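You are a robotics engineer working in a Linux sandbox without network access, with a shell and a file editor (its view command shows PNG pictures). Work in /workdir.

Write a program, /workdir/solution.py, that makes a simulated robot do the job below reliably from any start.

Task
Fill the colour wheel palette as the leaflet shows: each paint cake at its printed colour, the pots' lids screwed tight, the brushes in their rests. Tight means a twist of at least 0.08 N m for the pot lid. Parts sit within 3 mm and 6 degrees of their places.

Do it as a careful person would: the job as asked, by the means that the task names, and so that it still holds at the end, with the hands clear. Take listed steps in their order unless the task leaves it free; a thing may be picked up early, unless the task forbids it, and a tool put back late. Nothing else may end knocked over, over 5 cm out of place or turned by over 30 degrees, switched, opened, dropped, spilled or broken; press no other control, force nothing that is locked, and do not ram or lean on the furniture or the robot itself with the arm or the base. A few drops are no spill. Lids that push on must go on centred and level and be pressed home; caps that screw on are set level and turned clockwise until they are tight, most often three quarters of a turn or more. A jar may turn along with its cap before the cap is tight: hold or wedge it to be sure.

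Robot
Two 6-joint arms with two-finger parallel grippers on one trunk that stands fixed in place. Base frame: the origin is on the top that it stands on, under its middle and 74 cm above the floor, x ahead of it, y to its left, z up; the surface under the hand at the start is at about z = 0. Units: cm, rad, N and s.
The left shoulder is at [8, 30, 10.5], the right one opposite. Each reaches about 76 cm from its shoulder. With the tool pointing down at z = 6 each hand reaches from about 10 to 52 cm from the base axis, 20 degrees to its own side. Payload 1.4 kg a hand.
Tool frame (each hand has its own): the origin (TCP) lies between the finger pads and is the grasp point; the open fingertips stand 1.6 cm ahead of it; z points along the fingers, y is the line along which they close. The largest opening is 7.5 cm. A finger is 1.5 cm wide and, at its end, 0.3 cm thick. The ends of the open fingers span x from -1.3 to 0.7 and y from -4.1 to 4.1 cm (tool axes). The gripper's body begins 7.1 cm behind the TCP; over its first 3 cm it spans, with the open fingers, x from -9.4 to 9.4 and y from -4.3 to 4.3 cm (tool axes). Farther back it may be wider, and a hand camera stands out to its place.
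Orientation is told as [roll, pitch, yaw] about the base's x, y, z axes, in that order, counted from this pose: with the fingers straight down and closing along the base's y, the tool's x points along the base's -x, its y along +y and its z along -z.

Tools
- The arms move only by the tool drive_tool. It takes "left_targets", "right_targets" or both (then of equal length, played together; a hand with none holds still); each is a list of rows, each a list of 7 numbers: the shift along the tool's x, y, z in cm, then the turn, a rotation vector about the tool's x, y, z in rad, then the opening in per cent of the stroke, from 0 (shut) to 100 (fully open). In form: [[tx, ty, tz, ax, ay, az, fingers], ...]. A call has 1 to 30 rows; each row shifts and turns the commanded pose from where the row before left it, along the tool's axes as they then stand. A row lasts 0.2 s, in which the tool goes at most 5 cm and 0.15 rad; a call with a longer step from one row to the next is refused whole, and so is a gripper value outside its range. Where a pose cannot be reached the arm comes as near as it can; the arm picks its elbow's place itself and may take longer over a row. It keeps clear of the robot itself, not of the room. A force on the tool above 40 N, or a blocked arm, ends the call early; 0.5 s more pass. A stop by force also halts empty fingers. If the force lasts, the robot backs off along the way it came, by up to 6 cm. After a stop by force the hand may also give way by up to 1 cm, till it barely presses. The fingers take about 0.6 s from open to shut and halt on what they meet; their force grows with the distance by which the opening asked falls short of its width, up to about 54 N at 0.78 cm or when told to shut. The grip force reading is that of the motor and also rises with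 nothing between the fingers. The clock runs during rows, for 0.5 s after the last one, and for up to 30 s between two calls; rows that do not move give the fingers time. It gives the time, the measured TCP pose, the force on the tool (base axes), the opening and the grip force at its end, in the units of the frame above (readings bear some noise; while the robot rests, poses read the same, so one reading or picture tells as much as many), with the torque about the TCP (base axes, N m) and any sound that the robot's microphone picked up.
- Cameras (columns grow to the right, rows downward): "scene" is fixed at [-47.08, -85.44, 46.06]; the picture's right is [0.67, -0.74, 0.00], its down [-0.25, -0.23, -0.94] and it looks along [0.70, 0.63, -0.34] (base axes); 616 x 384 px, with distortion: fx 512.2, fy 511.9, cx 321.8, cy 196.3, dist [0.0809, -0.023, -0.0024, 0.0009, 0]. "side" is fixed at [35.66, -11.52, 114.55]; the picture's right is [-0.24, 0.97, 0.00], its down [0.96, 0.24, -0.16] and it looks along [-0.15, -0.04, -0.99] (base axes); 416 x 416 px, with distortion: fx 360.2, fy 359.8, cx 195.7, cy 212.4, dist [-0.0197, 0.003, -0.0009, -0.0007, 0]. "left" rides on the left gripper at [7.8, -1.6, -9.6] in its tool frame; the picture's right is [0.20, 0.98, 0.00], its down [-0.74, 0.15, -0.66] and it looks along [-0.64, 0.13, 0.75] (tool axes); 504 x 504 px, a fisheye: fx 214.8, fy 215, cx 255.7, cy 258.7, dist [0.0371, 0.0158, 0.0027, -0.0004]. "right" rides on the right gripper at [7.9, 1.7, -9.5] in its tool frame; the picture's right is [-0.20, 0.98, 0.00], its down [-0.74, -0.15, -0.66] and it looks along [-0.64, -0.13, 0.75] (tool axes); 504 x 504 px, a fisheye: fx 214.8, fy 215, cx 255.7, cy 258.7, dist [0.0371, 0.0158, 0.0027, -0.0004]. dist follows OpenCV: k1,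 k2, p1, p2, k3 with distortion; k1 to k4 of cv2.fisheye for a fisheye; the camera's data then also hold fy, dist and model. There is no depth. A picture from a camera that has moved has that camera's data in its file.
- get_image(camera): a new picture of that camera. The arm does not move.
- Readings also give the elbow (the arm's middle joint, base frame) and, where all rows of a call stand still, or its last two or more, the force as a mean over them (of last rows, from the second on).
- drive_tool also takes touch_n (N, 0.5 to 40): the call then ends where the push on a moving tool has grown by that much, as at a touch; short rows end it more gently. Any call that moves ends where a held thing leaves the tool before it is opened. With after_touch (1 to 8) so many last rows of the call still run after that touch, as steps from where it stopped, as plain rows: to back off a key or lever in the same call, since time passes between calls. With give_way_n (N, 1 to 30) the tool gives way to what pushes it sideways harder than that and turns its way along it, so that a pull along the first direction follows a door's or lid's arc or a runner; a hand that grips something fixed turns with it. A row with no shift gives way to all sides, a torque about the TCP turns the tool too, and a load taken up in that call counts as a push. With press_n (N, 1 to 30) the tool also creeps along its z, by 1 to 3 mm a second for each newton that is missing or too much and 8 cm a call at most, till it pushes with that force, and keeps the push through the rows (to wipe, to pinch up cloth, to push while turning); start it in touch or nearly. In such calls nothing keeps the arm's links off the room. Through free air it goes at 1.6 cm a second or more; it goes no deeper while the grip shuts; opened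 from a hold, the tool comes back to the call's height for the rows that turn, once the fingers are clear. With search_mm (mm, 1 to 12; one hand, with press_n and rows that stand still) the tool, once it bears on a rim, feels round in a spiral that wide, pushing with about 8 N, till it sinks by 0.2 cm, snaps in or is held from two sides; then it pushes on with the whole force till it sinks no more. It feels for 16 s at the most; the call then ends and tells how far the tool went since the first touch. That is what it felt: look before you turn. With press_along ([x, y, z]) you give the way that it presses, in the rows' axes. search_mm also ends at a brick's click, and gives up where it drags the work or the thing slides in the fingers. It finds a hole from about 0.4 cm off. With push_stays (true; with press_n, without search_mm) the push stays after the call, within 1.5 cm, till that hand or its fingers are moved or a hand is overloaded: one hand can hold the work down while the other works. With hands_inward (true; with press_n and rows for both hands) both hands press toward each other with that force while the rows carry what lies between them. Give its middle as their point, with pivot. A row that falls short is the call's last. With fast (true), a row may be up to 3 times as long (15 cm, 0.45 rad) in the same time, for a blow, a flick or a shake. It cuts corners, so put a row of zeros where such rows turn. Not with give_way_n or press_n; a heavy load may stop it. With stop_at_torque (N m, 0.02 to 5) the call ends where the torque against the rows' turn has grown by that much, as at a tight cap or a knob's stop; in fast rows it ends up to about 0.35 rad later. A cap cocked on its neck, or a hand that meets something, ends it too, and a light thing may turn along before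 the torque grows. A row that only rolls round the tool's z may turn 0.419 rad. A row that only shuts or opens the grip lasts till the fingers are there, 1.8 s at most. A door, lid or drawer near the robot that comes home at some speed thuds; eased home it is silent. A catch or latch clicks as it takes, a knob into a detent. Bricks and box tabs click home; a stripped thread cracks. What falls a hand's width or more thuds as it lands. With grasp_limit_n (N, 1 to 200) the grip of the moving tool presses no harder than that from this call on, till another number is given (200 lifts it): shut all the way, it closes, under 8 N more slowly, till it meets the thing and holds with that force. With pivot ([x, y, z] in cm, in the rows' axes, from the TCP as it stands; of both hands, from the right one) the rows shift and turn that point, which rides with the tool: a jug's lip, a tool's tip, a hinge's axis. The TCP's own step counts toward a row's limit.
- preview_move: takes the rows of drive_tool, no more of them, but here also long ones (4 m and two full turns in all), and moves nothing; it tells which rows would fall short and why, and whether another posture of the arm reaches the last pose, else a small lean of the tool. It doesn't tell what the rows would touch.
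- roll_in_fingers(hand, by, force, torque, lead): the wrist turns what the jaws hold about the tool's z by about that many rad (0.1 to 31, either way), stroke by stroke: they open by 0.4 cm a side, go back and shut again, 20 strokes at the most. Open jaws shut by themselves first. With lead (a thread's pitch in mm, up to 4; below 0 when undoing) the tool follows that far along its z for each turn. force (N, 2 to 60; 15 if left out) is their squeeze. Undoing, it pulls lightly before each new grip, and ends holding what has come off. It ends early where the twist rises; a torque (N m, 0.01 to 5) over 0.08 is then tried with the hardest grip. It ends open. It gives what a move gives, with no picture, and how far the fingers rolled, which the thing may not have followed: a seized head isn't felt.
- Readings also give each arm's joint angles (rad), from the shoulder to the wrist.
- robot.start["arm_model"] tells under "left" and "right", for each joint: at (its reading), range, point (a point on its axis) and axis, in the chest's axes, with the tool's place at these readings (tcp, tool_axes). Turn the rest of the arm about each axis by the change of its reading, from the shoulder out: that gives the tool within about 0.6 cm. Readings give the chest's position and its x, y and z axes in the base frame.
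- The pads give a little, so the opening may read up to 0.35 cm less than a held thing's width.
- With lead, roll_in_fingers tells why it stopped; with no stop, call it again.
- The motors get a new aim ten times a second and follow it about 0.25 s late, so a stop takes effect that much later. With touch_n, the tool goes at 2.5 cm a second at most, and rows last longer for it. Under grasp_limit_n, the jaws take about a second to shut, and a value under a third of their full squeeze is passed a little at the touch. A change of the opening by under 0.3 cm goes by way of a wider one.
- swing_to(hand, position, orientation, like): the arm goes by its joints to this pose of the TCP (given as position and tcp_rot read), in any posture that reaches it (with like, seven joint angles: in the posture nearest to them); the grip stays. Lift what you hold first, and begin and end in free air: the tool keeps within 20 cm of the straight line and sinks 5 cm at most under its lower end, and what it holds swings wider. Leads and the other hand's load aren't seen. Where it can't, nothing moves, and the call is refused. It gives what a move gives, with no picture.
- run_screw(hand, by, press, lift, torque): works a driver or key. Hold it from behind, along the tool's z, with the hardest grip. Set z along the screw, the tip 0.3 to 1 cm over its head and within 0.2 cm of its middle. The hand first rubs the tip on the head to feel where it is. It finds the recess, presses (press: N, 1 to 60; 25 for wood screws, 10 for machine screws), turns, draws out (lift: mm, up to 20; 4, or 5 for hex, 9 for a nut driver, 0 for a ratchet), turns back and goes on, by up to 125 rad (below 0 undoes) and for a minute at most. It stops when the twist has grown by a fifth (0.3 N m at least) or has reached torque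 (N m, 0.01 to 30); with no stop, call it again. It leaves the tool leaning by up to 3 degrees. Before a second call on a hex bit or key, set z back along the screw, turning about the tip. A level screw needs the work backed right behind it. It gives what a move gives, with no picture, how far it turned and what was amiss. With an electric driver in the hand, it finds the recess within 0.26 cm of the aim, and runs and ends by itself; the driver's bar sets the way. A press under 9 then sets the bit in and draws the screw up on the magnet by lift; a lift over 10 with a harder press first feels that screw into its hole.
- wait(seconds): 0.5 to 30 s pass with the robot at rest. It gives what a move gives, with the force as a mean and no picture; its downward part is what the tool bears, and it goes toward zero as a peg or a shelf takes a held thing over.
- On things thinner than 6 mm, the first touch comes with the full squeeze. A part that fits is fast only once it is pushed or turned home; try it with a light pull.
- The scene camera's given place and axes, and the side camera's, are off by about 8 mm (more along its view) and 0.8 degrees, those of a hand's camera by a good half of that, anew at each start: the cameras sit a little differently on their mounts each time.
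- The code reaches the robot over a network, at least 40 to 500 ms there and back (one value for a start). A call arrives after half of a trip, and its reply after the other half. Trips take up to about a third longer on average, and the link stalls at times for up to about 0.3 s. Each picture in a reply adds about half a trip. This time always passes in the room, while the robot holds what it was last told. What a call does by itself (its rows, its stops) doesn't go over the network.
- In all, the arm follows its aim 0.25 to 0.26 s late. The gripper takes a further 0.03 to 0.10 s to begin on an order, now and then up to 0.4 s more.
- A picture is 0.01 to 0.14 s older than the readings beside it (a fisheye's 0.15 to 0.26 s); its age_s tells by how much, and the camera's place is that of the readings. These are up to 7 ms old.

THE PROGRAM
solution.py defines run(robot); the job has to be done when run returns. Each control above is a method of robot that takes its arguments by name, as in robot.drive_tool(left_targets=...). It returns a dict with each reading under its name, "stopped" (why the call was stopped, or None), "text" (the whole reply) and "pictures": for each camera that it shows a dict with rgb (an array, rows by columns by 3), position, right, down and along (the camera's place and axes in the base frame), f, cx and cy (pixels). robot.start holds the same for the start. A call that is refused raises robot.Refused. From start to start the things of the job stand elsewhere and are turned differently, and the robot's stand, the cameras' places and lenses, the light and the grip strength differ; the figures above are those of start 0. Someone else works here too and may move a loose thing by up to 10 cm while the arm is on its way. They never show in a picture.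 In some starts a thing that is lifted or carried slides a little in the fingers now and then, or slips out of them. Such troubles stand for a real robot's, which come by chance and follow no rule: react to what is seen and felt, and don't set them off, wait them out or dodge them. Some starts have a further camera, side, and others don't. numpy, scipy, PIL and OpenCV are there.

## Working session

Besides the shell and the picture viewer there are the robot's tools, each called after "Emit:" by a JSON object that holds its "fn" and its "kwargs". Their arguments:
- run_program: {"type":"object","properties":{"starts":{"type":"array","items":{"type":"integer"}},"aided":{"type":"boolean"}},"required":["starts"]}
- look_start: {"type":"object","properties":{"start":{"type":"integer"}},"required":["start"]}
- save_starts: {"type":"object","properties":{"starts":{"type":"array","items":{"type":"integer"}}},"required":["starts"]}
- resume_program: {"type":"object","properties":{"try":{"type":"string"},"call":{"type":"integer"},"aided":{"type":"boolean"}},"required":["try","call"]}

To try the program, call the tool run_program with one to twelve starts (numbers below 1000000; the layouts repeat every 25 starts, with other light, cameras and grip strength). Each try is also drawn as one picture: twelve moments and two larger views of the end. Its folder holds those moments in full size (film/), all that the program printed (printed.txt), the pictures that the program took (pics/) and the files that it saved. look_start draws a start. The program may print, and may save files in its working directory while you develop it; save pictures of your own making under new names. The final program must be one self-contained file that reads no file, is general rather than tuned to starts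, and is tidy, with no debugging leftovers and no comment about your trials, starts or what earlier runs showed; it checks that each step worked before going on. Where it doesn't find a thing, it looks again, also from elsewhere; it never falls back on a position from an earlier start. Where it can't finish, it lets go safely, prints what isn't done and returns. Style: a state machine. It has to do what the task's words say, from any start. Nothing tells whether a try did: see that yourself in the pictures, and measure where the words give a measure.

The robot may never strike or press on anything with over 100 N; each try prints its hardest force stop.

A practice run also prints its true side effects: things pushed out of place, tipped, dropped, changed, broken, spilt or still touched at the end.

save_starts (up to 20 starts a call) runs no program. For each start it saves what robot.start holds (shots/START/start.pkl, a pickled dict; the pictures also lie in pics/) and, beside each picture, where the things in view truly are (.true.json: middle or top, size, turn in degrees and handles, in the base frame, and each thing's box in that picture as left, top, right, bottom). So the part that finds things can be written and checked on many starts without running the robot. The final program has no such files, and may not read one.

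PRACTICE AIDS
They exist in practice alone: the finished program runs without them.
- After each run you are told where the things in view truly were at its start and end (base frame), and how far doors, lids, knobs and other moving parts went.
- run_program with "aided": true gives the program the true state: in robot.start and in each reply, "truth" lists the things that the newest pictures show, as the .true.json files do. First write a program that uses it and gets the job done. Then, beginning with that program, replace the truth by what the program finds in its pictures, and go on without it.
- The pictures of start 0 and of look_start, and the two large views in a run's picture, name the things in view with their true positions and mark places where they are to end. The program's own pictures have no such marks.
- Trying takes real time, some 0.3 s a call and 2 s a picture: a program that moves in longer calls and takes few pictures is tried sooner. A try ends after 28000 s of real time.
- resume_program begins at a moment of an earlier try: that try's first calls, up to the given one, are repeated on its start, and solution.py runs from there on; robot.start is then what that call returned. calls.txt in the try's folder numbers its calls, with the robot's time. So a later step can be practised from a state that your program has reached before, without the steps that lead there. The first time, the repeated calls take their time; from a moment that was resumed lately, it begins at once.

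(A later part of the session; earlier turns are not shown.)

```bash
cd /workdir; cat src/m_job.py
```

```text
# ------------------------------------------------------------------ the job

GRIP_FORCE = 20.0
MOST_SETBACKS = 8


class Job:
    """A state machine: each state does one step, checks it and gives the next state."""

    def __init__(self, robot):
        self.robot = robot
        self.arms = {side: Arm(robot, side) for side in SIDES}
        self.outlooks = {side: outlooks(side) for side in SIDES}
        self.scene = Scene()
        self.arm = self.arms["right"]
        self.views, self.sightings, self.moves = [], [], []
        self.part = self.spot = self.move = self.palette = self.points = self.unseen = None
        self.looks = 0

    def run(self):
        state = self.find_palette
        while state is not None:
            try:
                state = state()
            except (Setback, self.robot.Refused) as trouble:
                print("%s: %s" % (self.part.name if self.part else "looking round", trouble))
                if self.part is None:
                    raise
                self.part.setbacks += 1
                state = self.recover if self.part.setbacks < MOST_SETBACKS + 3 else None

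    # -- helpers

    def other(self, arm):
        return next(other for other in self.arms.values() if other is not arm)

    def obstacles(self, arm, without=None, more=()):
        """What the arm has to keep clear of; an arm that is not at work is taken as parked."""
        other = self.other(arm)
        joints = other.joints if arm is self.arm else self.parking(other)
        return Solids(self.scene.furniture() + self.scene.things(without) + other.body().solids(joints) + list(more))

    def parking(self, arm):
        outward = -SIDES[arm.side]
        postures = np.array([solve_joints(pose(about(2, swing) @ (17.0, 0, 14.0), about(2, swing) @ TOOL_DOWN))
                             for swing in outward * np.array([1.0, 0.7, 0.4, 0.1, -0.2, -0.5])])
        gaps = arm.body().clearance(postures, Solids(self.scene.furniture()[len(FIXTURES):]))
        return postures[np.argmax(np.minimum(gaps, 1.5))]

    def use(self, arm):
        """Put an arm to work, with the other one parked."""
        if arm is not self.arm:
            self.go(self.parking(self.arm))
            self.arm = arm

    def go(self, joints):
        self.arm.travel(joints, self.obstacles(self.arm))

    def look_from(self, arm, joints):
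        self.use(arm)
        arm.open_to(FULL_OPENING)
        self.go(joints)
        return arm.look()

    def clear_outlooks(self, arm):
        joints = self.outlooks[arm.side]
        return joints[Body(arm.linkage, FULL_OPENING).clearance(joints, self.obstacles(arm, more=[LOW_THINGS])) > 1.8]

    def arm_solids(self):
        other = self.other(self.arm)
        return other.body().solids(other.joints) + self.arm.body().solids(self.arm.joints)[:len(Body.UPPER)]

    def observe(self, view):
        """Note the loose parts in a picture, and which bits of the table it shows well."""
        self.scene.observe(view, self.arm_solids())
        hiding = Solids(self.scene.furniture() + self.arm_solids())
        shown = view.shows(self.points, 0.8) & ~hiding.hide(view.eye, self.points)
        self.unseen[shown] *= np.interp(grain(view.eye, self.points[shown]), (0.1, 0.15, 0.2), (0.02, 0.1, 1.0))

    def see_palette(self, view, load=()):
        """The palette's pose as this very picture shows it."""
        def blockers(place):
            return Solids(self.scene.seated(palette=place) + self.scene.furniture()[:len(FIXTURES)] + list(load))

        fit = follow_palette(view, self.scene.palette, blockers(self.scene.palette))
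        if fit is None:
            raise Setback("the palette is not to be made out")
        if norm(between(self.scene.palette, fit.place)[:3]) > 0.5:
            fit = fit_shape(view, PALETTE, fit.place, PALETTE_SLACK, blockers(fit.place), 3.0)
        self.scene.palette = level(fit.place, 0.0)
        return fit.place

    # -- states: getting to know the table

    def find_palette(self):
        for radius, pitch in ((24.0, 0.2), (19.0, 0.05), (25.0, 0.45)):
            for swing in (0.5, 0.15, 0.85, -0.3):
                tool = pose(about(2, swing) @ (radius, 0, 15.0), about(2, swing) @ about(1, -pitch) @ TOOL_DOWN)
                self.views.append(self.look_from(self.arm, solve_joints(tool)))
                fit = search_palette(self.views[-1])
                if fit is not None:
                    self.scene.palette = level(fit.place, 0.0)
                    return self.calibrate
        raise Setback("the palette is nowhere to be seen")

    def calibrate(self):
        """Learn one arm's errors from pictures of the palette in several postures."""
        arm = self.arms["left" if self.sightings else "right"]
        joints = self.clear_outlooks(arm)
        points = carry(self.scene.palette, PALETTE.lines[::12, 0])
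        seen = (sharpness(arm.linkage, joints, points) < 0.2).mean(1)
        joints = joints[np.argsort(-seen)[:min(150, max(30, (seen > 0.6).sum()))]]
        tried, fits = [], []
        while len(fits) < 5:
            if len(tried) > 14:
                raise Setback("the %s camera does not make out the palette" % arm.side)
            apart = norm((joints[:, None] - np.array(tried or [arm.joints])) * (1, 1, 1, 1, 1, 0.4)).min(1)
            tried.append(joints[np.argmax(apart * bool(tried) - 0.25 * abs(joints - arm.joints).max(1))])
            self.views.append(self.look_from(arm, tried[-1]))
            fit = follow_palette(self.views[-1], self.scene.palette)
            if fit is not None:
                fits.append((self.views[-1], fit.place))
        self.sightings += [Sighting(view, place) for view, place in fits]
        arm.linkage.lens = find_lens([view for view, _ in fits], arm.linkage.lens)
        linkages = {side: arm.linkage for side, arm in self.arms.items()}
        _, self.scene.palette = explain(linkages, self.sightings, self.scene.palette, self.moves)
        for view in self.views:
            view.aim(linkages[view.side])
        return self.find_leaflet if arm.side == "right" else self.take_stock

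    def find_leaflet(self):
        """Find the leaflet, which the arms must not touch."""
        for farthest in (4.0, 14.0, 14.0, 14.0):
            self.scene.leaflet = search_leaflet(self.views, self.scene.palette, farthest)
            if self.scene.leaflet is not None:
                break
            joints = self.clear_outlooks(self.arm)
            points = carry(behind_palette(self.scene.palette) @ flat(0, 5.0), LEAFLET.lines[::6, 0]) * (1, 1, 0.3)
            seen = (sharpness(self.arm.linkage, joints, points) < 0.35).mean(1)
            fresh = np.min([norm(joints - view.joints) for view in self.views], 0) > 0.5
            self.views.append(self.look_from(self.arm, joints[np.argmax(seen * fresh)]))
        return self.calibrate

    def take_stock(self):
        self.points = self.scene.table_points()
        self.unseen = np.exp(-(norm(self.points - self.scene.palette[:3, 3]) / 40.0) ** 2)
        self.unseen[carry(inv(self.scene.wall()), self.points)[:, 1] < -84] *= 0.02
        for view in self.views:
            self.observe(view)
        return self.choose_part

    def search(self):
        """Take one more look at the table, where least has been seen of it."""
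        self.looks += 1
        choices = []
        for arm in self.arms.values():
            joints = self.clear_outlooks(arm)
            seen = np.interp(sharpness(arm.linkage, joints, self.points), (0.1, 0.15, 0.18), (1.0, 0.7, 0.0))
            gains = seen @ self.unseen / (3 + abs(joints - arm.joints).max(1)) * (1.0 if arm is self.arm else 0.4)
            choices.append((gains.max(), arm, joints[gains.argmax()], seen[gains.argmax()]))
        _, arm, joints, seen = max(choices, key=lambda choice: choice[0])
        self.unseen *= 1 - 0.6 * seen
        self.observe(self.look_from(arm, joints))
        return self.choose_part

    def miss_near(self, point):
        """Something is not where it was: the table round there has to be looked over again."""
        self.unseen = np.maximum(self.unseen, 3 * np.exp(-(norm(self.points - point) / 13.0) ** 2))
        self.looks = min(self.looks, 12)

    # -- states: one part after another

    def choose_part(self):
        due = [part for part in self.scene.parts if not part.seated and part.setbacks < MOST_SETBACKS]
        found = self.scene.whereabouts()
        if any(part not in found for part in due) and self.looks < 24:
            return self.search
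        due = [part for part in due if part in found and (part.under is None or part.under.seated)]
        if not due:
            return self.finish
        self.part = due[0]
        twins = [found[part] for part in found if part.name == self.part.name]
        plans = [(plan_move(self.scene, [Hand(arm, spot.kind, self.obstacles(arm, spot)) for arm in self.arms.values()],
                            self.part, spot, self.arm), spot) for spot in twins]
        self.move, self.spot = min(plans, key=lambda plan: plan[0].cost)
        if self.move.cost == np.inf:
            self.part.setbacks += 2
            raise Setback("no hand can take it to its place")
        return self.reach

    def reach(self):
        """Hover over the part and see exactly where it lies."""
        arm, move, spot = self.move.arm, self.move, self.spot
        self.use(arm)
        arm.open_to(move.width + PICK_ROOM)
        self.go(arm.linkage.joints(shifted(move.source @ move.grip, hover_for_pick(spot.kind) * UP)))
        view = arm.look()
        self.observe(view)
        blockers = Solids(self.scene.things(spot)[len(BRUSH_STAND.solids) * (spot.kind is BRUSH):])
        turned = spot.place @ spot.kind.turns
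        fit = refit(view, spot.kind, turned[norm((turned - move.source)[:, :3, :3]).sum(1).argmin()], blockers)
        found = self.scene.whereabouts()
        if spot not in self.scene.spots or fit.share < 0.55:
            self.scene.spots = [other for other in self.scene.spots if other is not spot]
            self.miss_near(spot.middle)
            raise Setback("it is no longer where it was seen")
        if all(found[part] is not spot for part in found if part.name == self.part.name):
            return self.choose_part
        if norm(between(move.source, fit.place) * (1, 1, 1, 0, 0, 5)) > 1.5:
            return self.choose_part
        move.source = fit.place
        return self.grasp

    def grasp(self):
        arm, move, kind = self.arm, self.move, self.spot.kind
        tool = move.source @ move.grip
        above = arm.linkage.joints(shifted(tool, (hover_for_pick(kind) - 0.6) * UP))
        if arm.linkage.room(above) < 0:
            raise Setback("it is out of reach")
        arm.creep([above] + arm.line(above, (0.6 - hover_for_pick(kind)) * UP))
        arm.settle(tool @ Arm.TIPS, Arm.TIPS, 0.13, tries=3)
        arm.shut(GRIP_FORCE)
        arm.kind, arm.width, arm.hold = kind, move.width, inv(move.grip)
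        arm.hold[[0, 2], 3] = (inv(arm.tool) @ move.source)[[0, 2], 3]
        self.scene.spots.remove(self.spot)
        self.scene.cleared.append(self.spot.middle)
        if arm.holds():
            arm.rise(hover_for_pick(kind) - 0.6)
        if not arm.holds():
            raise Setback("the fingers did not get hold of it")
        return self.carry

    def carry(self):
        arm, move = self.arm, self.move
        goal = self.scene.palette @ self.part.seat @ move.turn if move.final else move.goal
        self.go(arm.linkage.joints(shifted(goal @ inv(arm.hold), hover_for_put(arm.kind) * UP)))
        if not arm.holds():
            raise Setback("it slipped out of the fingers")
        return self.align if move.final else self.set_down

    def see_load(self, view):
        """See how the part sits in the fingers."""
        arm = self.arm
        frame = flat(0, 0, 0, self.move.way)
        slack = np.r_[abs(frame[:3, :3] @ (0.3, 0.04, 0.15)), abs(frame[:3, :3] @ (0.004, 0.06, 0.004))]
        fit = fit_shape(view, arm.kind.shape, view.tool @ arm.hold, slack, None, 5.0)
        if fit.share < 0.7:
            starts = spread_round(view.tool @ arm.hold @ frame, x=(1.2, 0.2), z=(0.9, 0.3), pitch=(0.45, 0.15))
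            fit = max(fit, best_fit(view, arm.kind.shape, starts @ inv(frame), 2 * slack), key=lambda f: f.share)
        if fit.share < 0.45:
            raise Setback("it is not to be made out between the fingers")
        arm.hold = inv(view.tool) @ fit.place
        return fit.place

    def align(self):
        """Bring the part just over its place, by pictures that show both."""
        arm, kind = self.arm, self.arm.kind
        for attempt in range(5):
            view = arm.look()
            place = self.see_load(view)
            self.palette = self.see_palette(view, kind.shape.solids_at(place))
            over = shifted(self.palette @ self.part.seat @ self.move.turn, (kind.rim + 0.25) * UP)
            joints = arm.linkage.joints(over @ inv(arm.hold))
            if arm.linkage.room(joints) < 0.02:
                raise Setback("its place is out of reach")
            over = shifted(over, -self.sinking(joints, 0.28)[1] * (1, 1, 0))
            off = between(over, place)
            if norm(off[:2]) > 2.0:
                return self.carry
            if norm(off[:2]) < 0.06 + 0.015 * attempt and abs(off[2]) < 0.16 and abs(off[5]) * kind.twist < 0.05:
                break
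            if abs(off[2]) > 0.3 or norm(off[3:]) > 0.06:
                arm.creep([joints])
            arm.settle(over, arm.hold, 0.045, kind.twist)
        return self.insert

    def sinking(self, joints, depth):
        """Joints for lowering the held part by the shoulder alone, and the shift that the part makes."""
        linkage, shoulder = self.arm.linkage, np.eye(6)[1]
        rate = ((linkage.tool(joints + 0.01 * shoulder) - linkage.tool(joints)) @ self.arm.hold)[:3, 3] / 0.01
        return joints - shoulder * depth / rate[2], -rate * depth / rate[2]

    def insert(self):
        """Let the part down into its place, and feel whether it went in."""
        arm, kind = self.arm, self.arm.kind
        seat = self.palette @ self.part.seat

        def height():
            return (inv(seat) @ arm.tool @ arm.hold)[2, 3]

        entered, shift = self.sinking(arm.joints, height() - kind.rim + 0.3)
        rest = (seat - arm.tool @ arm.hold)[:3, 3] - shift - 0.08 * UP
        arm.creep([entered, entered] + arm.line(entered, rest), 0.35, False)
        if height() > 0.5 * kind.rim:
            arm.rise(1.0)
            raise Setback("it did not go into its place")
        return self.screw if kind is LID else self.release

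    def let_go(self):
        arm = self.arm
        kind, arm.kind = arm.kind, None
        arm.open_to(arm.opening + PUT_ROOM + 0.15)
        arm.drive(arm.still(2))
        arm.rise(hover_for_pick(kind))

    def release(self):
        self.let_go()
        return self.check

    def set_down(self):
        """Put the part on a free place of the table."""
        arm, kind = self.arm, self.arm.kind
        place = self.see_load(arm.look())
        goal = level(place, kind.floor)
        above = arm.linkage.joints(shifted(goal @ inv(arm.hold), 0.8 * UP))
        if arm.linkage.room(above) < 0:
            above = arm.joints
        drop = carry(arm.linkage.tool(above) @ arm.hold, kind.hull)[:, 2].min() + 0.15
        arm.creep([above] + arm.line(above, -drop * UP), 0.6, False)
        self.spot.place = level(arm.tool @ arm.hold, kind.floor)
        self.scene.spots.append(self.spot)
        self.let_go()
        return self.choose_part

    def check(self):
        """See that the part sits in its place."""
        part, view = self.part, self.arm.look()
        seat = self.see_palette(view, part.kind.shape.solids_at(self.palette @ part.seat)) @ part.seat @ self.move.turn
        blockers = Solids(self.scene.seated())
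        fit = fit_shape(view, part.kind.shape, seat, [0.3, 0.3, 0.15, 0.05, 0.05, 0.1 * (not part.kind.round) + 0.001],
                        blockers, 5.0)
        off = between(seat, fit.place)
        self.verdict = (fit.share, fit.count, off)
        part.seated = True
        for lid in self.scene.parts:
            if lid.under is part:
                lid.seat[:2, 3] = (part.seat @ self.move.turn @ pose(off[:3]))[:2, 3]
        return self.choose_part

    def screw(self):
        return self.release

    def recover(self):
        arm = self.arm
        if arm.holds():
            return self.carry
        if arm.kind is not None:
            self.miss_near(arm.tool[:3, 3])
            arm.kind = None
            arm.open_to(FULL_OPENING)
        arm.rise(2.0)
        return self.choose_part

    def finish(self):
        self.part = None
        self.go(self.parking(self.arm))
        undone = [part.name for part in self.scene.parts if not part.seated]
        print("not done: " + ", ".join(undone) if undone else "the palette is filled")
        return None


def run(robot):
    Job(robot).run()
```

```bash
cd /workdir; cat src/d_vision.py src/e_kinematics.py
```

```text
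# ------------------------------------------------------------------ pictures

class View:
    """A picture of a hand's camera, with the poses of the camera and the tool."""

    def __init__(self, picture, side, linkage, joints, opening):
        self.side, self.joints, self.opening = side, joints, opening
        self.aim(linkage)
        self.focal = np.array([picture["f"], picture["fy"]], float)
        self.middle = np.array([picture["cx"], picture["cy"]], float)
        self.dist = np.asarray(picture["dist"], float)
        self.rgb = cv2.GaussianBlur(np.asarray(picture["rgb"], np.float32), (0, 0), 0.7)

    def aim(self, linkage):
        self.tool = linkage.tool(self.joints)
        self.camera = self.tool @ linkage.mount

    @property
    def eye(self):
        return self.camera[:3, 3]

    def pixels(self, points):
        local = (points - self.eye) @ self.camera[:3, :3]
        off = np.hypot(local[..., 0], local[..., 1]) + 1e-9
        angle = np.minimum(np.arctan2(off, local[..., 2]), 1.6)
        bent = angle * np.polyval(np.r_[self.dist[::-1], 1.0], angle ** 2)
        return self.middle + self.focal * local[..., :2] * (bent / off)[..., None]

    def colours(self, pixels):
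        listed = np.asarray(pixels, np.float32).reshape(-1, 2)
        padded = np.resize(listed, (math.ceil(len(listed) / 512) or 1, 512, 2))
        found = cv2.remap(self.rgb, padded, None, cv2.INTER_CUBIC)
        return np.maximum(found.reshape(-1, 3)[:len(listed)], 0).reshape(pixels.shape[:-1] + (3,))

    def framed(self, points):
        return in_frame(self.camera, points)

    def shows(self, points, margin=0.15):
        """Which points lie in the picture and not behind the hand."""
        into_tool = inv(self.tool)
        return self.framed(points) & past_hand(carry(into_tool, self.eye), carry(into_tool, points),
                                               self.opening, margin)


def in_frame(camera, points):
    return unit(points - camera[:3, 3]) @ camera[:3, 2] > math.cos(1.05)


def past_hand(eye, points, opening, margin):
    """Which points the hand leaves in sight; all is given in the tool's frame."""
    rays, inner = points - eye, opening / 2 - margin
    shown = np.ones(points.shape[:-1], bool)
    for axis, level in ((0, FINGER_FRONT + margin), (1, inner), (1, -inner)):
        share = (level - eye[axis]) / np.where(rays[..., axis] == 0, 1e-9, rays[..., axis])
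        x, y, z = np.moveaxis(eye + rays * share[..., None], -1, 0)
        finger = ((x < FINGER_FRONT + margin + 0.01) & (z < FINGER_END + margin)
                  & (x > np.interp(z, *FINGER_BACK) - margin) & (abs(y) > inner - 0.01)
                  & (abs(y) < inner + np.interp(z, *FINGER_THICK) + 2 * margin))
        body = (axis == 0) & (z < -4.0) & (abs(y) < 8.5)
        shown &= ~((finger | body) & (share > 0) & (share < 1))
    return shown


class Fit:
    """A pose found in a picture, with the share and number of its edges that the picture bears out."""

    def __init__(self, place, share=0.0, count=0, spread=None):
        self.place, self.share, self.count = place, share, count
        self.spread = np.full(6, np.inf) if spread is None else spread


def edge_candidates(view, points, along, inward, reach, bright):
    """Steps in colour across each model edge: their distances and strengths, and the lines' normals."""
    pixels = view.pixels(points)
    tangent = unit(view.pixels(points + 0.02 * along) - pixels)
    normal = tangent[:, ::-1] * (1, -1)
    normal *= np.where(((view.pixels(points + 0.02 * inward) - pixels) * normal).sum(1) < 0, -1, 1)[:, None]
    offsets = np.arange(-reach - 1, reach + 3.1, 0.5)
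    line = pixels[:, None] + offsets[:, None] * normal[:, None]
    colour = sum(view.colours(line + s * tangent[:, None]) for s in (-1.2, 0, 1.2)) / 3
    change = (colour[:, 2:] - colour[:, :-2]) / (colour[:, 1:-1].mean(2, keepdims=True) / 2
                                                 + colour.mean((1, 2), keepdims=True) / 2 + 20)
    level = change.mean(2)
    step = level if bright else np.hypot(level, 1.2 * norm(change - level[..., None]))
    before, here, after = step[:, :-6], step[:, 1:-5], step[:, 2:-4]
    peak = (here > before) & (here >= after) & (here > (0.012 if bright else 0.018))
    distance = offsets[2:-6] + 0.25 * (before - after) / np.minimum(before - 2 * here + after, -1e-6)
    strength = peak * np.minimum(here / (0.06 if bright else 0.12), 1.0)
    if not bright:
        own = unit(np.median(colour[:, -4:], axis=(0, 1)) + 10)
        strength *= 0.25 + 0.75 * np.exp(-(norm(unit(colour[:, 6:-2] + 10) - own) / 0.2) ** 2)
    return pixels, normal, np.where(peak, distance, 0.0), strength


def fit_shape(view, shape, start, slack, blockers=None, reach=6.0, prior=None, margin=0.15):
    """Move a shape from its start till its edges lie on those of the picture.

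    slack tells how far it may well be off the prior pose, along and about its own axes.
    """
    prior = start if prior is None else prior
    stiffness = np.diag(1.0 / np.square(slack))
    place, scales = start, [reach * 0.6 ** k for k in range(6) if reach * 0.6 ** k > 2.2] + [2.0, 2.0]
    for scale in scales:
        rows = shape.edges(carry(inv(place), view.eye))
        points = carry(place, rows[:, 0])
        shown = view.shows(points, margin) if margin is not None else view.framed(points)
        if blockers is not None:
            shown &= ~blockers.hide(view.eye, points)
        if shown.sum() < 10:
            return Fit(start)
        rows, points = rows[shown], points[shown]
        pixels, normal, distance, strength = edge_candidates(
            view, points, rows[:, 1] @ place[:3, :3].T, rows[:, 2] @ place[:3, :3].T,
            math.ceil(scale), shape.bright)
        slope = np.stack([((view.pixels(points + 0.01 * axis) - pixels) * normal).sum(1) / 0.01
                          for axis in place[:3, :3].T], 1)
        jacobian = np.c_[slope, np.cross(rows[:, 0], slope)]
        astray, step = between(prior, place), np.zeros(6)
        for width in scale * np.array([0.7, 0.55, 0.45, 0.4]):
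            left = distance - (jacobian @ step)[:, None]
            liking = strength * np.exp(-0.5 * (left / width) ** 2)
            best = liking.argmax(1), np.arange(len(left))
            left, liking = left.T[best], liking.T[best]
            weighted = jacobian.T * liking / width ** 2
            hessian = weighted @ jacobian + stiffness
            step += np.linalg.solve(hessian, weighted @ left - stiffness @ (astray + step))
        place = nudged(place, step)
    good = (abs(left) < 0.9) & (liking > 0.05)
    return Fit(place, good.mean(), int(good.sum()), np.sqrt(np.diag(np.linalg.inv(hessian))))


def edge_steps(view, shape, starts, blockers=None, margin=0.15):
    """For many like poses: the step in colour across each edge, whether it shows, and its pixel."""
    middle = starts[len(starts) // 2]
    rows = shape.edges(carry(inv(middle), view.eye))
    if blockers is not None:
        rows = rows[~blockers.hide(view.eye, carry(middle, rows[:, 0]))]
    rows = rows[::max(1, len(rows) // 200)]
    points = carry(starts, rows[:, 0])
    pixels = view.pixels(points)
    normal = unit(view.pixels(carry(starts, rows[:, 0] + 0.02 * rows[:, 1])) - pixels)[..., ::-1] * (1, -1)
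    inward = view.pixels(carry(starts, rows[:, 0] + 0.02 * rows[:, 2])) - pixels
    normal *= np.sign((inward * normal).sum(-1))[..., None]
    inside, outside = view.colours(pixels + 1.3 * normal), view.colours(pixels - 1.3 * normal)
    change = (inside - outside) / ((inside + outside).mean(-1, keepdims=True) / 2 + 20)
    step = np.clip((change.mean(-1) if shape.bright else norm(change) / 2) / 0.15, -0.5, 1)
    return step, view.shows(points, margin) if margin is not None else view.framed(points), pixels


def likeliest(view, shape, starts, blockers=None, keep=3, margin=0.15):
    """Of many like poses, those few that lay a shape's edges on the strongest steps in colour."""
    step, shown, pixels = edge_steps(view, shape, starts, blockers, margin)
    score = (step * shown).sum(1) / (shown.sum(1) + 0.2 * shown.shape[1] + 1)
    chosen = []
    for k in np.argsort(-score):
        if all(norm(pixels[k] - pixels[j]).sum() > 3 * shown.shape[1] for j in chosen):
            chosen.append(k)
            if len(chosen) == keep:
                break
    return starts[chosen]


def spread_round(place, **ranges):
    """Poses on a grid about a pose: x, y, z, yaw and so on, each as (farthest, step) in its axes."""
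    axes = []
    for name in ("x", "y", "z", "roll", "pitch", "yaw"):
        farthest, step = ranges.get(name, (0, 1))
        axes.append(step * np.arange(-round(farthest / step), round(farthest / step) + 1))
    grid = np.array(list(itertools.product(*axes)), float)
    return place @ pose(grid[:, :3], turn(grid[:, 3:]))



# ------------------------------------------------------------------ the arms' geometry

SIDES = {"right": 1, "left": -1}
SHOULDER, UPPER_ARM, FOREARM, FOREARM_BEND = (2.066, 0.0, 10.435), 26.422, 25.158, -0.2408
WRIST, HAND = 7.347, (4.404, 0.0, 16.66)


def link_frames(joints):
    """Frames of the upper arm, forearm, wrist and tool, seen from the arm's foot."""
    q = np.moveaxis(np.asarray(joints, float), -1, 0)
    upper = pose(rotation=about(2, q[0])) @ pose(SHOULDER, about(1, q[1]))
    fore = upper @ pose(UPPER_ARM * UP, about(1, q[2] + FOREARM_BEND))
    wrist = fore @ pose(FOREARM * UP, about(1, q[3] - FOREARM_BEND))
    return upper, fore, wrist, wrist @ pose(WRIST * UP, about(0, q[4]) @ about(2, q[5])) @ pose(HAND)


def solve_joints(tool):
    """Joint angles, elbow up, for tool poses seen from the arm's foot; nan where out of reach."""
    knuckle = tool[..., :3, 3] - tool[..., :3, :3] @ np.array(HAND)
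    swing = np.arctan2(knuckle[..., 1], knuckle[..., 0])
    m = about(2, -swing) @ tool[..., :3, :3]
    lean = np.arctan2(m[..., 0, 2], m[..., 2, 2]) % (2 * math.pi)
    out = norm(knuckle[..., :2]) - SHOULDER[0] - WRIST * np.sin(lean)
    up = knuckle[..., 2] - SHOULDER[2] - WRIST * np.cos(lean)
    cosine = (out ** 2 + up ** 2 - UPPER_ARM ** 2 - FOREARM ** 2) / (2 * UPPER_ARM * FOREARM)
    bend = np.arccos(np.where(abs(cosine) <= 1, cosine, np.nan))
    lift = np.arctan2(out, up) - np.arctan2(FOREARM * np.sin(bend), UPPER_ARM + FOREARM * np.cos(bend))
    elbow = bend - FOREARM_BEND
    return np.stack([swing, lift, elbow, lean - lift - elbow, -np.arcsin(np.clip(m[..., 1, 2], -1, 1)),
                     np.arctan2(m[..., 1, 0], m[..., 1, 1])], -1)


class Linkage:
    """An arm as it truly stands: its readings are off by what the pictures show."""

    DOUBT = np.r_[[0.025] * 6, [0.3] * 3, [0.012] * 3, [0.008] * 3]

    def __init__(self, side):
        sign = SIDES[side]
        self.foot = flat(6.0, -30.0 * sign)
        self.low = np.array([-2.58 if sign > 0 else -3.01, -1.53, 0.04, -1.53, -1.53, -2.05])
        self.high = np.array([3.01 if sign > 0 else 2.58, 2.05, 3.05, 1.53, 1.53, 2.05])
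        self.lens = pose((7.8, 1.64 * sign, -9.65),
                         turn((-0.515, -0.633, 1.69) if sign > 0 else (-0.599, -0.488, 1.304)))
        self.set_errors(np.zeros(len(self.DOUBT)))

    def set_errors(self, errors):
        """Offsets of the joints, of the foot, and of the camera's bearing."""
        self.errors, self.offsets = errors, errors[:6]
        self.base = nudged(self.foot, errors[6:12])
        self.mount = pose(rotation=turn(errors[12:])) @ self.lens

    def frames(self, joints):
        return [self.base @ frame for frame in link_frames(joints + self.offsets)]

    def tool(self, joints):
        return self.frames(joints)[-1]

    def joints(self, tool):
        return solve_joints(inv(self.base) @ tool) - self.offsets

    def room(self, joints):
        """How far the joints are from their nearest stop; below zero where they cannot be set."""
        return np.nan_to_num(np.minimum(joints - self.low, self.high - joints).min(-1), nan=-1.0)


def reading_pose(reply, side):
    roll, pitch, yaw = reply[side + "_tcp_rot"]
    return pose(reply[side + "_position"], about(2, yaw) @ about(1, pitch) @ about(0, roll) @ TOOL_DOWN)


class Sighting:
    """Some points of the palette, and where the camera saw them at some joint readings."""

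    def __init__(self, view, place):
        points = PALETTE.edges(carry(inv(place), view.eye))[:, 0]
        points = points[view.shows(carry(place, points))]
        chosen = [points[0]]
        for _ in range(7):
            chosen.append(points[norm(points[:, None] - np.array(chosen)).min(1).argmax()])
        self.side, self.joints, self.points = view.side, view.joints, np.array(chosen)
        self.rays = unit(carry(inv(view.camera) @ place, self.points))

    def misfit(self, linkage, place):
        camera = linkage.tool(self.joints) @ linkage.mount
        return unit(carry(inv(camera) @ place, self.points)) - self.rays


def calibrate(linkages, sightings, palette, moves):
    """Set the arms' errors so that all sightings agree; the palette was moved before those listed.

    Gives the misfit that is left, in pixels, and the palette's last pose.
    """
    count = len(Linkage.DOUBT)
    spells = np.searchsorted(sorted(moves), np.arange(len(sightings)), "right")

    def misfit(values):
        for k, side in enumerate(SIDES):
            linkages[side].set_errors(values[k * count:(k + 1) * count] * Linkage.DOUBT)
        places = [flat(x, y, 0.0, yaw) for x, y, yaw in values[2 * count:].reshape(-1, 3)]
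        seen = np.array([s.misfit(linkages[s.side], places[k]) for s, k in zip(sightings, spells)]) / 0.004
        tamed = seen / (1 + np.square(seen).mean((1, 2), keepdims=True)) ** 0.25
        return np.r_[tamed.ravel(), values[:2 * count]]

    start = np.r_[np.zeros(2 * count), np.tile([*palette[:2, 3], yaw_of(palette)], len(moves) + 1)]
    values = least_squares(misfit, start, max_nfev=25, xtol=1e-4, ftol=1e-4).x
    left = math.sqrt(3 * np.square(misfit(values)[:-2 * count]).mean())
    return left, flat(values[-3], values[-2], 0.0, values[-1])


def explain(linkages, sightings, palette, moves):
    """Calibrate; where the sightings disagree, see whether a move of the palette between two explains it."""
    left, place = calibrate(linkages, sightings, palette, moves)
    if left > 1.3:
        less, move = min((calibrate(linkages, sightings, palette, moves + [k])[0], k)
                         for k in range(1, len(sightings)) if k not in moves)
        if less < 0.65 * left:
            moves.append(move)
        left, place = calibrate(linkages, sightings, palette, moves)
    return left, place


def find_lens(views, lens):
    """The camera's true place on the hand, from the outline of the open fingers."""
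    found = []
    for view in views:
        shape = finger_shape(view.opening)
        start = view.camera @ inv(lens)
        starts = likeliest(view, shape, spread_round(start, x=(1.2, 0.2), y=(1.2, 0.15), z=(1.2, 0.3)), margin=None)
        fits = [fit_shape(view, shape, s, [0.5] * 3 + [0.004] * 3, reach=5, margin=None) for s in starts]
        best = max(fits, key=lambda fit: fit.share)
        found.append((best.share, between(lens, inv(best.place) @ view.camera)))
    good = max(share for share, _ in found) - 0.15
    return nudged(lens, np.median([step for share, step in found if share >= good], axis=0))
```

```bash
cd /workdir; cat src/f_paths.py src/g_arm.py
```

```text
# ------------------------------------------------------------------ keeping clear

class Setback(Exception):
    """A step did not go as it should."""


FIXTURES = [(np.eye(4), 6.1, 6.1, 6.1, 0.0, 4.5), (np.eye(4), 5.0, 5.0, 5.0, 0.0, 9.5),
            (pose(8.0 * UP, about(1, -0.3)), 3.0, 3.0, 3.0, 0.0, 70.0)]
FIXTURES += [item for y in (-30.0, 30.0) for item in ((flat(6.0, y), 3.7, 10.0, 0.0, 0.0, 0.3),
                                                      (flat(6.0, y), 4.6, 4.6, 4.6, 0.0, 13.0))]
LOW_THINGS = (np.eye(4), 200.0, 200.0, 0.0, 0.0, 4.0)


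def finger_balls(opening):
    balls = []
    for z in (1.47, 1.1, 0.6, 0.0, -0.8, -1.7, -2.8, -4.0, -5.4):
        radius, back = np.interp(z, *FINGER_THICK) / 2, np.interp(z, *FINGER_BACK)
        count = math.ceil((FINGER_FRONT - back) / max(0.55, 3.2 * radius)) + 1
        balls += [(x, side * (opening / 2 + radius), z, radius) for side in (1, -1)
                  for x in np.linspace(back + radius, FINGER_FRONT - radius, count)]
    return np.array(balls)


class Body:
    """An arm as balls (x, y, z, radius) that ride on its links, with what it holds."""

    UPPER = np.array([(0, 0, z, radius) for z, radius in ((13, 4.3), (17.5, 4.5), (22, 5.2), (26.4, 5.8))])
    FORE = np.array([(0, 0, z, 4.4) for z in (6, 11, 16, 21, 25.2)])
    WRIST = np.array([(-5.0, 0, 7.3, 4.0), (-7.5, 0, 7.3, 4.0), (0, 0, 4.0, 4.0)])
    RAIL = [(x, y, -7.4, 2.3) for x in (-7.6, -4.4, -1.0) for y in (-2.6, 0.0, 2.6)]
    BARREL = [(-4.4, 0, z, 3.7) for z in (-10.5, -13.5, -16.7)]

    def __init__(self, linkage, opening, load=None):
        self.linkage = linkage
        aside = linkage.lens[1, 3]
        camera = [(8.4, aside * 1.05, -10.3, 1.9), (5.0, aside * 0.8, -11.0, 1.3), (1.8, aside * 0.5, -11.4, 1.5)]
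        held = np.zeros((0, 4)) if load is None else np.c_[load, np.zeros(len(load))]
        self.groups = (self.UPPER, self.FORE, self.WRIST,
                       np.concatenate([self.RAIL, self.BARREL, camera, finger_balls(opening), held]))
        self.radii = np.concatenate([group[:, 3] for group in self.groups])

    def centres(self, joints):
        frames = self.linkage.frames(joints)
        return np.concatenate([carry(f, group[:, :3]) for f, group in zip(frames, self.groups)], -2)

    def solids(self, joints):
        """The arm as a few upright cans, for the other arm to keep clear of."""
        big = self.radii > 1.0
        return [(pose(centre), radius, radius, radius, -radius, radius)
                for centre, radius in zip(self.centres(joints)[big], self.radii[big])]

    def gaps(self, joints, solids):
        """Each ball's gap to the solids, the table and the arm's own upper link."""
        centres = self.centres(joints)
        gaps = np.minimum(solids.gap(centres, 10.0), centres[..., 2])
        hand = len(self.UPPER) + len(self.FORE) + len(self.WRIST)
        local = carry(inv(self.linkage.frames(joints)[0]), centres[..., hand:, :])
        local[..., 2] -= np.clip(local[..., 2], 0.0, UPPER_ARM)
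        gaps[..., hand:] = np.minimum(gaps[..., hand:], norm(local) - 4.2)
        return gaps - self.radii

    def clearance(self, joints, solids):
        return self.gaps(joints, solids).min(-1)


JOINT_WEIGHTS = np.array([35.0, 35.0, 30.0, 18.0, 14.0, 7.0])
JOINT_MARGIN = 0.05


def moved_joints(linkage, joints, shift):
    """Joints for a shift of the tool; where the wrist is at its stop, the tool leans instead."""
    found = linkage.joints(shifted(linkage.tool(joints), shift))
    return np.clip(found, linkage.low + JOINT_MARGIN, linkage.high - JOINT_MARGIN)


def waypoints(linkage, joints, other):
    """Postures above a posture and drawn in from it, also swung round to another one's side."""
    outward = (linkage.tool(joints)[:3, 3] - linkage.base[:3, 3]) * (1, 1, 0)
    radius, found = norm(outward), []
    for rise, limits in ((2, (0, 99)), (4, (0, 99)), (7, (0, 99)), (3, (0, radius - 4)), (6, (0, radius - 9)),
                         (5, (24, 32)), (9, (24, 32)), (8, (18, 21)), (12, (18, 21)), (8, (12, 14))):
        change = np.clip(radius, *limits) - radius
        via = moved_joints(linkage, joints, unit(outward) * change + rise * UP)
        found += [via, np.r_[other[0], via[1:]]]
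    return [via for via in found if linkage.room(via) > 0]


def steps_between(a, b):
    return np.linspace(a, b, int(norm((b - a) * JOINT_WEIGHTS) / 1.2) + 4)


def shortest_way(nodes, clear):
    """The shortest clear way from the first posture to the second, by way of any others."""
    costs = norm((nodes[:, None] - nodes) * JOINT_WEIGHTS) + 8.0
    checked = set()
    while True:
        lengths, before = dijkstra(costs, indices=0, return_predecessors=True)
        if not np.isfinite(lengths[1]):
            return None
        order = [1]
        while order[0]:
            order.insert(0, before[order[0]])
        for a, b in zip(order, order[1:]):
            if (a, b) not in checked and not clear(steps_between(nodes[a], nodes[b])).all():
                costs[a, b] = costs[b, a] = np.inf
                break
            checked.add((a, b))
        else:
            return list(nodes[order[1:]])


def groped_way(start, goal, clear):
    """Postures on a way out of a tight spot, found by growing a tree of random steps from each end."""
    random = np.random.default_rng(0)
    trees = [[start]], [[goal]]

    def reach(tree, target):
        branch = tree[norm((np.array([way[-1] for way in tree]) - target) * JOINT_WEIGHTS).argmin()]
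        steps = steps_between(branch[-1], target)
        free = np.r_[clear(steps), False].argmin()
        if free == len(steps):
            tree.append(branch + [target])
        elif free > 2 and clear(steps_between(branch[-1], steps[free - 2])).all():
            tree.append(branch + [steps[free - 2]])
        return free == len(steps)

    for count in range(1500):
        tree, other = trees[count % 2], trees[1 - count % 2]
        target = tree[random.integers(len(tree))][-1] + random.normal(size=6) * random.uniform(1, 9) / JOINT_WEIGHTS
        if reach(tree, target) and reach(other, target):
            return tree[-1][1:] + other[-1][1:-1]
    return []


def find_route(body, start, goal, solids, lower_solids):
    """A clear way for the arm as a list of joint angles; if need be, a tighter one past fewer solids."""
    linkage = body.linkage
    ends = linkage.tool(np.array([start, goal]))[:, :3, 3]
    least_room = min(JOINT_MARGIN, linkage.room(start), linkage.room(goal)) - 1e-6

    def test(obstacles, margin, slope):
        end_gaps = body.gaps(np.array([start, goal]), obstacles)

        def clear(joints):
            away = norm(linkage.tool(joints)[:, None, :3, 3] - ends)
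            needed = np.minimum((end_gaps - 0.25 + slope * away[..., None]).min(1), margin)
            return (body.gaps(joints, obstacles) > needed).all(1) & (linkage.room(joints) > least_room)
        return clear

    vias = np.array(waypoints(linkage, start, goal) + waypoints(linkage, goal, start)).reshape(-1, 6)
    for clear in (test(solids, 1.8, 0.2), test(lower_solids, 1.4, 0.12)):
        route = shortest_way(np.r_[[start, goal], vias[clear(vias)]], clear)
        if route is not None:
            return route
    route = shortest_way(np.array([start, goal] + groped_way(start, goal, clear)), clear)
    if route is None:
        raise Setback("no clear way for the arm")
    return route


# ------------------------------------------------------------------ moving an arm

class Arm:
    """Drives one arm by its joints, leading each by as much as its friction holds it back."""

    FRICTION = np.array([0.007, 0.016, 0.013, 0.012, 0.013, 0.013])
    PLAY = np.array([0.0025, 0.0007, 0.0006, 0.0018, 0.0028, 0.0015])
    SCATTER = np.array([0.0016, 0.004, 0.003, 0.0024, 0.0026, 0.0022])
    TIPS = flat(0, 0, FINGER_END)

    def __init__(self, robot, side):
        self.robot, self.side = robot, side
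        self.nominal, self.linkage = Linkage(side), Linkage(side)
        self.fingers = 100.0
        self.kind = self.hold = self.width = None
        self.sense, self.lessons = np.zeros(6), np.zeros((2, 6))
        self.leads = np.array([-self.FRICTION, self.FRICTION])
        self.read(robot.start)
        self.aim = self.nominal.joints(reading_pose(robot.start, self.side))

    def read(self, reply):
        """Take the readings; each link stays behind its motor by the play in its gears."""
        motors = np.delete(reply[self.side + "_joint angles"], 2) - (0, 0, 0, 0, math.pi / 2, 0)
        self.joints = motors - self.PLAY * self.sense
        self.opening = reply[self.side + "_opening"]

    @property
    def tool(self):
        return self.linkage.tool(self.joints)

    def body(self):
        load = None if self.kind is None else carry(self.hold, self.kind.hull)
        return Body(self.linkage, max(self.opening, self.fingers * FULL_OPENING / 100), load)

    def look(self):
        picture = self.robot.get_image(camera=self.side)["pictures"][self.side]
        return View(picture, self.side, self.linkage, self.joints, self.opening)

    def rows_to(self, aim, pace, ramp=1):
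        """Rows that take the command along the joints' straight way to a new aim, easing in and out."""
        poses = self.nominal.tool(np.linspace(self.aim, aim, 9))
        steps = np.array([between(a, b) for a, b in zip(poses, poses[1:])])
        length = 8 * max(norm(steps[:, :3]).max() / pace, norm(steps[:, 3:]).max() / 0.14)
        speeds = np.ones(1) / ramp
        while speeds.sum() < length:
            count = np.arange(1, len(speeds) + 2)
            speeds = np.minimum(np.minimum(count, count[::-1]) / ramp, 1)
        shares = np.r_[0, speeds.cumsum() / speeds.sum()]
        poses = self.nominal.tool(self.aim + np.outer(shares, aim - self.aim))
        self.aim = aim
        return [[*map(float, between(a, b)), self.fingers] for a, b in zip(poses, poses[1:])]

    def still(self, count=1):
        return [[0.0] * 6 + [self.fingers]] * count

    def drive(self, rows, **options):
        for first in range(0, len(rows), 30):
            reply = self.robot.drive_tool(**{self.side + "_targets": rows[first:first + 30]}, **options)
            self.read(reply)
            if reply["stopped"]:
                self.aim, self.lessons = self.nominal.joints(reading_pose(reply, self.side)), np.zeros((2, 6))
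                raise Setback("the %s arm was stopped: %s" % (self.side, reply["stopped"]))

    def rows_through(self, path, pace, ramp=1):
        """Rows through a list of joint angles. A joint that is not to move rests on half its lead."""
        here, rows = self.joints, []
        for there in path:
            moving = abs(there - here) > 0.0007
            self.sense = np.where(moving, np.sign(there - here), self.sense)
            lead = self.leads.mean(0) + self.sense * np.where(moving, 0.5, 0.25) * (self.leads[1] - self.leads[0])
            if ramp == 1 and abs(here + lead - self.aim).max() > 0.012 and abs(there - here).max() > 0.015:
                rows += self.rows_to(here + lead, 4.5)
            rows += self.rows_to(np.clip(there + lead, self.nominal.low, self.nominal.high), pace, ramp)
            here = there
        return rows

    def creep(self, path, pace=1.2, learn=True):
        """Follow a short path slowly, and learn from where it ends how much lead the joints need."""
        last = ([self.joints] + path)[-2]
        self.drive(self.rows_through(path, pace) + self.still())
        taught = np.array([self.sense < 0, self.sense > 0]) & (abs(path[-1] - last) > 0.0007) & learn
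        self.lessons += taught
        self.leads += taught * np.clip(path[-1] - self.joints, -0.02, 0.02) / np.clip(self.lessons + 0.5, 1, 2.5)

    def trim(self, goal, point, twist):
        """Correct a point's pose with those few joints that promise the smallest miss."""
        def miss(joints):
            now = self.linkage.tool(joints) @ point
            return np.r_[goal[:3, 3] - now[:3, 3], turn_of(goal[:3, :3] @ now[:3, :3].T)] * (1, 1, 0.4, 0.8, 0.8, twist)

        error = miss(self.joints)
        slopes = np.array([error - miss(self.joints + 0.001 * axis) for axis in np.eye(6)]) / 0.001
        least, best = error @ error, None
        for chosen in map(list, itertools.chain(*[itertools.combinations(range(6), n) for n in (1, 2, 3, 4)])):
            steps = np.zeros(6)
            steps[chosen] = np.linalg.lstsq(slopes[chosen].T, error, rcond=0.01)[0]
            jump = np.maximum(2 * self.PLAY - abs(steps), 0) * (steps * self.sense < 0)
            scatter = np.hypot(self.SCATTER * np.minimum(0.6 + abs(steps) / 0.015, 1), jump) * norm(slopes)
            expected = np.square(error - steps @ slopes).sum() + 0.7 * np.square(scatter[chosen]).sum()
            if expected < least and self.linkage.room(self.joints + steps) > 0.025:
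                least, best = expected, steps
        return norm(error), best

    def settle(self, goal, point, within, twist=0.3, tries=7):
        """Bring a point that rides on the tool to a pose."""
        for _ in range(tries):
            error, steps = self.trim(goal, point, twist)
            if error < within or steps is None:
                break
            self.creep([self.joints + steps])

    def line(self, start, shift):
        """Joint angles along a straight shift of the tool."""
        count = math.ceil(norm(shift) / 1.5)
        path = [moved_joints(self.linkage, start, shift * k / count) for k in range(1, count + 1)]
        return [joints for joints in path if np.isfinite(joints).all()] or [start]

    def rise(self, height):
        self.creep(self.line(self.joints, height * UP), 1.6, False)

    def travel(self, goal, solids):
        """Go to a posture; an empty hand also stays above whatever may lie about unseen."""
        if self.linkage.room(goal) < 0:
            raise Setback("the place is out of reach")
        wider = Solids(solids.items + [LOW_THINGS] * (self.kind is None))
        route = find_route(self.body(), self.joints, goal, wider, solids)
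        self.lessons = np.minimum(self.lessons, 0.5)
        self.drive(self.rows_through(route, 4.6, 3) + self.still(3))

    def open_to(self, opening):
        self.fingers = float(np.clip(100 * opening / FULL_OPENING, 0, 100))

    def shut(self, force):
        self.fingers = 0.0
        self.drive(self.still(2), grasp_limit_n=force)

    def holds(self):
        return self.kind is not None and abs(self.opening - self.width + 0.15) < 0.5


def outlooks(side, count=7000):
    """A wide choice of tool poses from which a hand's camera looks down on the table."""
    draw = np.random.default_rng(SIDES[side] + 1).uniform
    swing, radius = draw(-2.4, 2.4, count), draw(12, 56, count)
    rotation = (about(2, swing) @ about(1, math.pi - draw(-0.4, 0.8, count))
                @ about(0, draw(-0.35, 0.35, count)) @ about(2, draw(-1.8, 1.8, count)))
    position = np.c_[radius * np.cos(swing), radius * np.sin(swing), draw(8.5, 20, count)]
    linkage = Linkage(side)
    joints = solve_joints(pose(position, rotation))
    downward = (rotation @ linkage.lens[:3, 2])[:, 2] < -0.3
    return joints[downward & (linkage.room(joints) > 0.08)]


def sharpness(linkage, joints, points):
    """For each posture and point: the cm of table per pixel with which the camera would see it."""
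    tools = linkage.tool(joints)
    local = carry(inv(tools), points)
    shown = in_frame(linkage.mount, local) & past_hand(linkage.mount[:3, 3], local, FULL_OPENING, 0.8)
    return np.where(shown, grain((tools @ linkage.mount)[:, None, :3, 3], points), np.inf)
```

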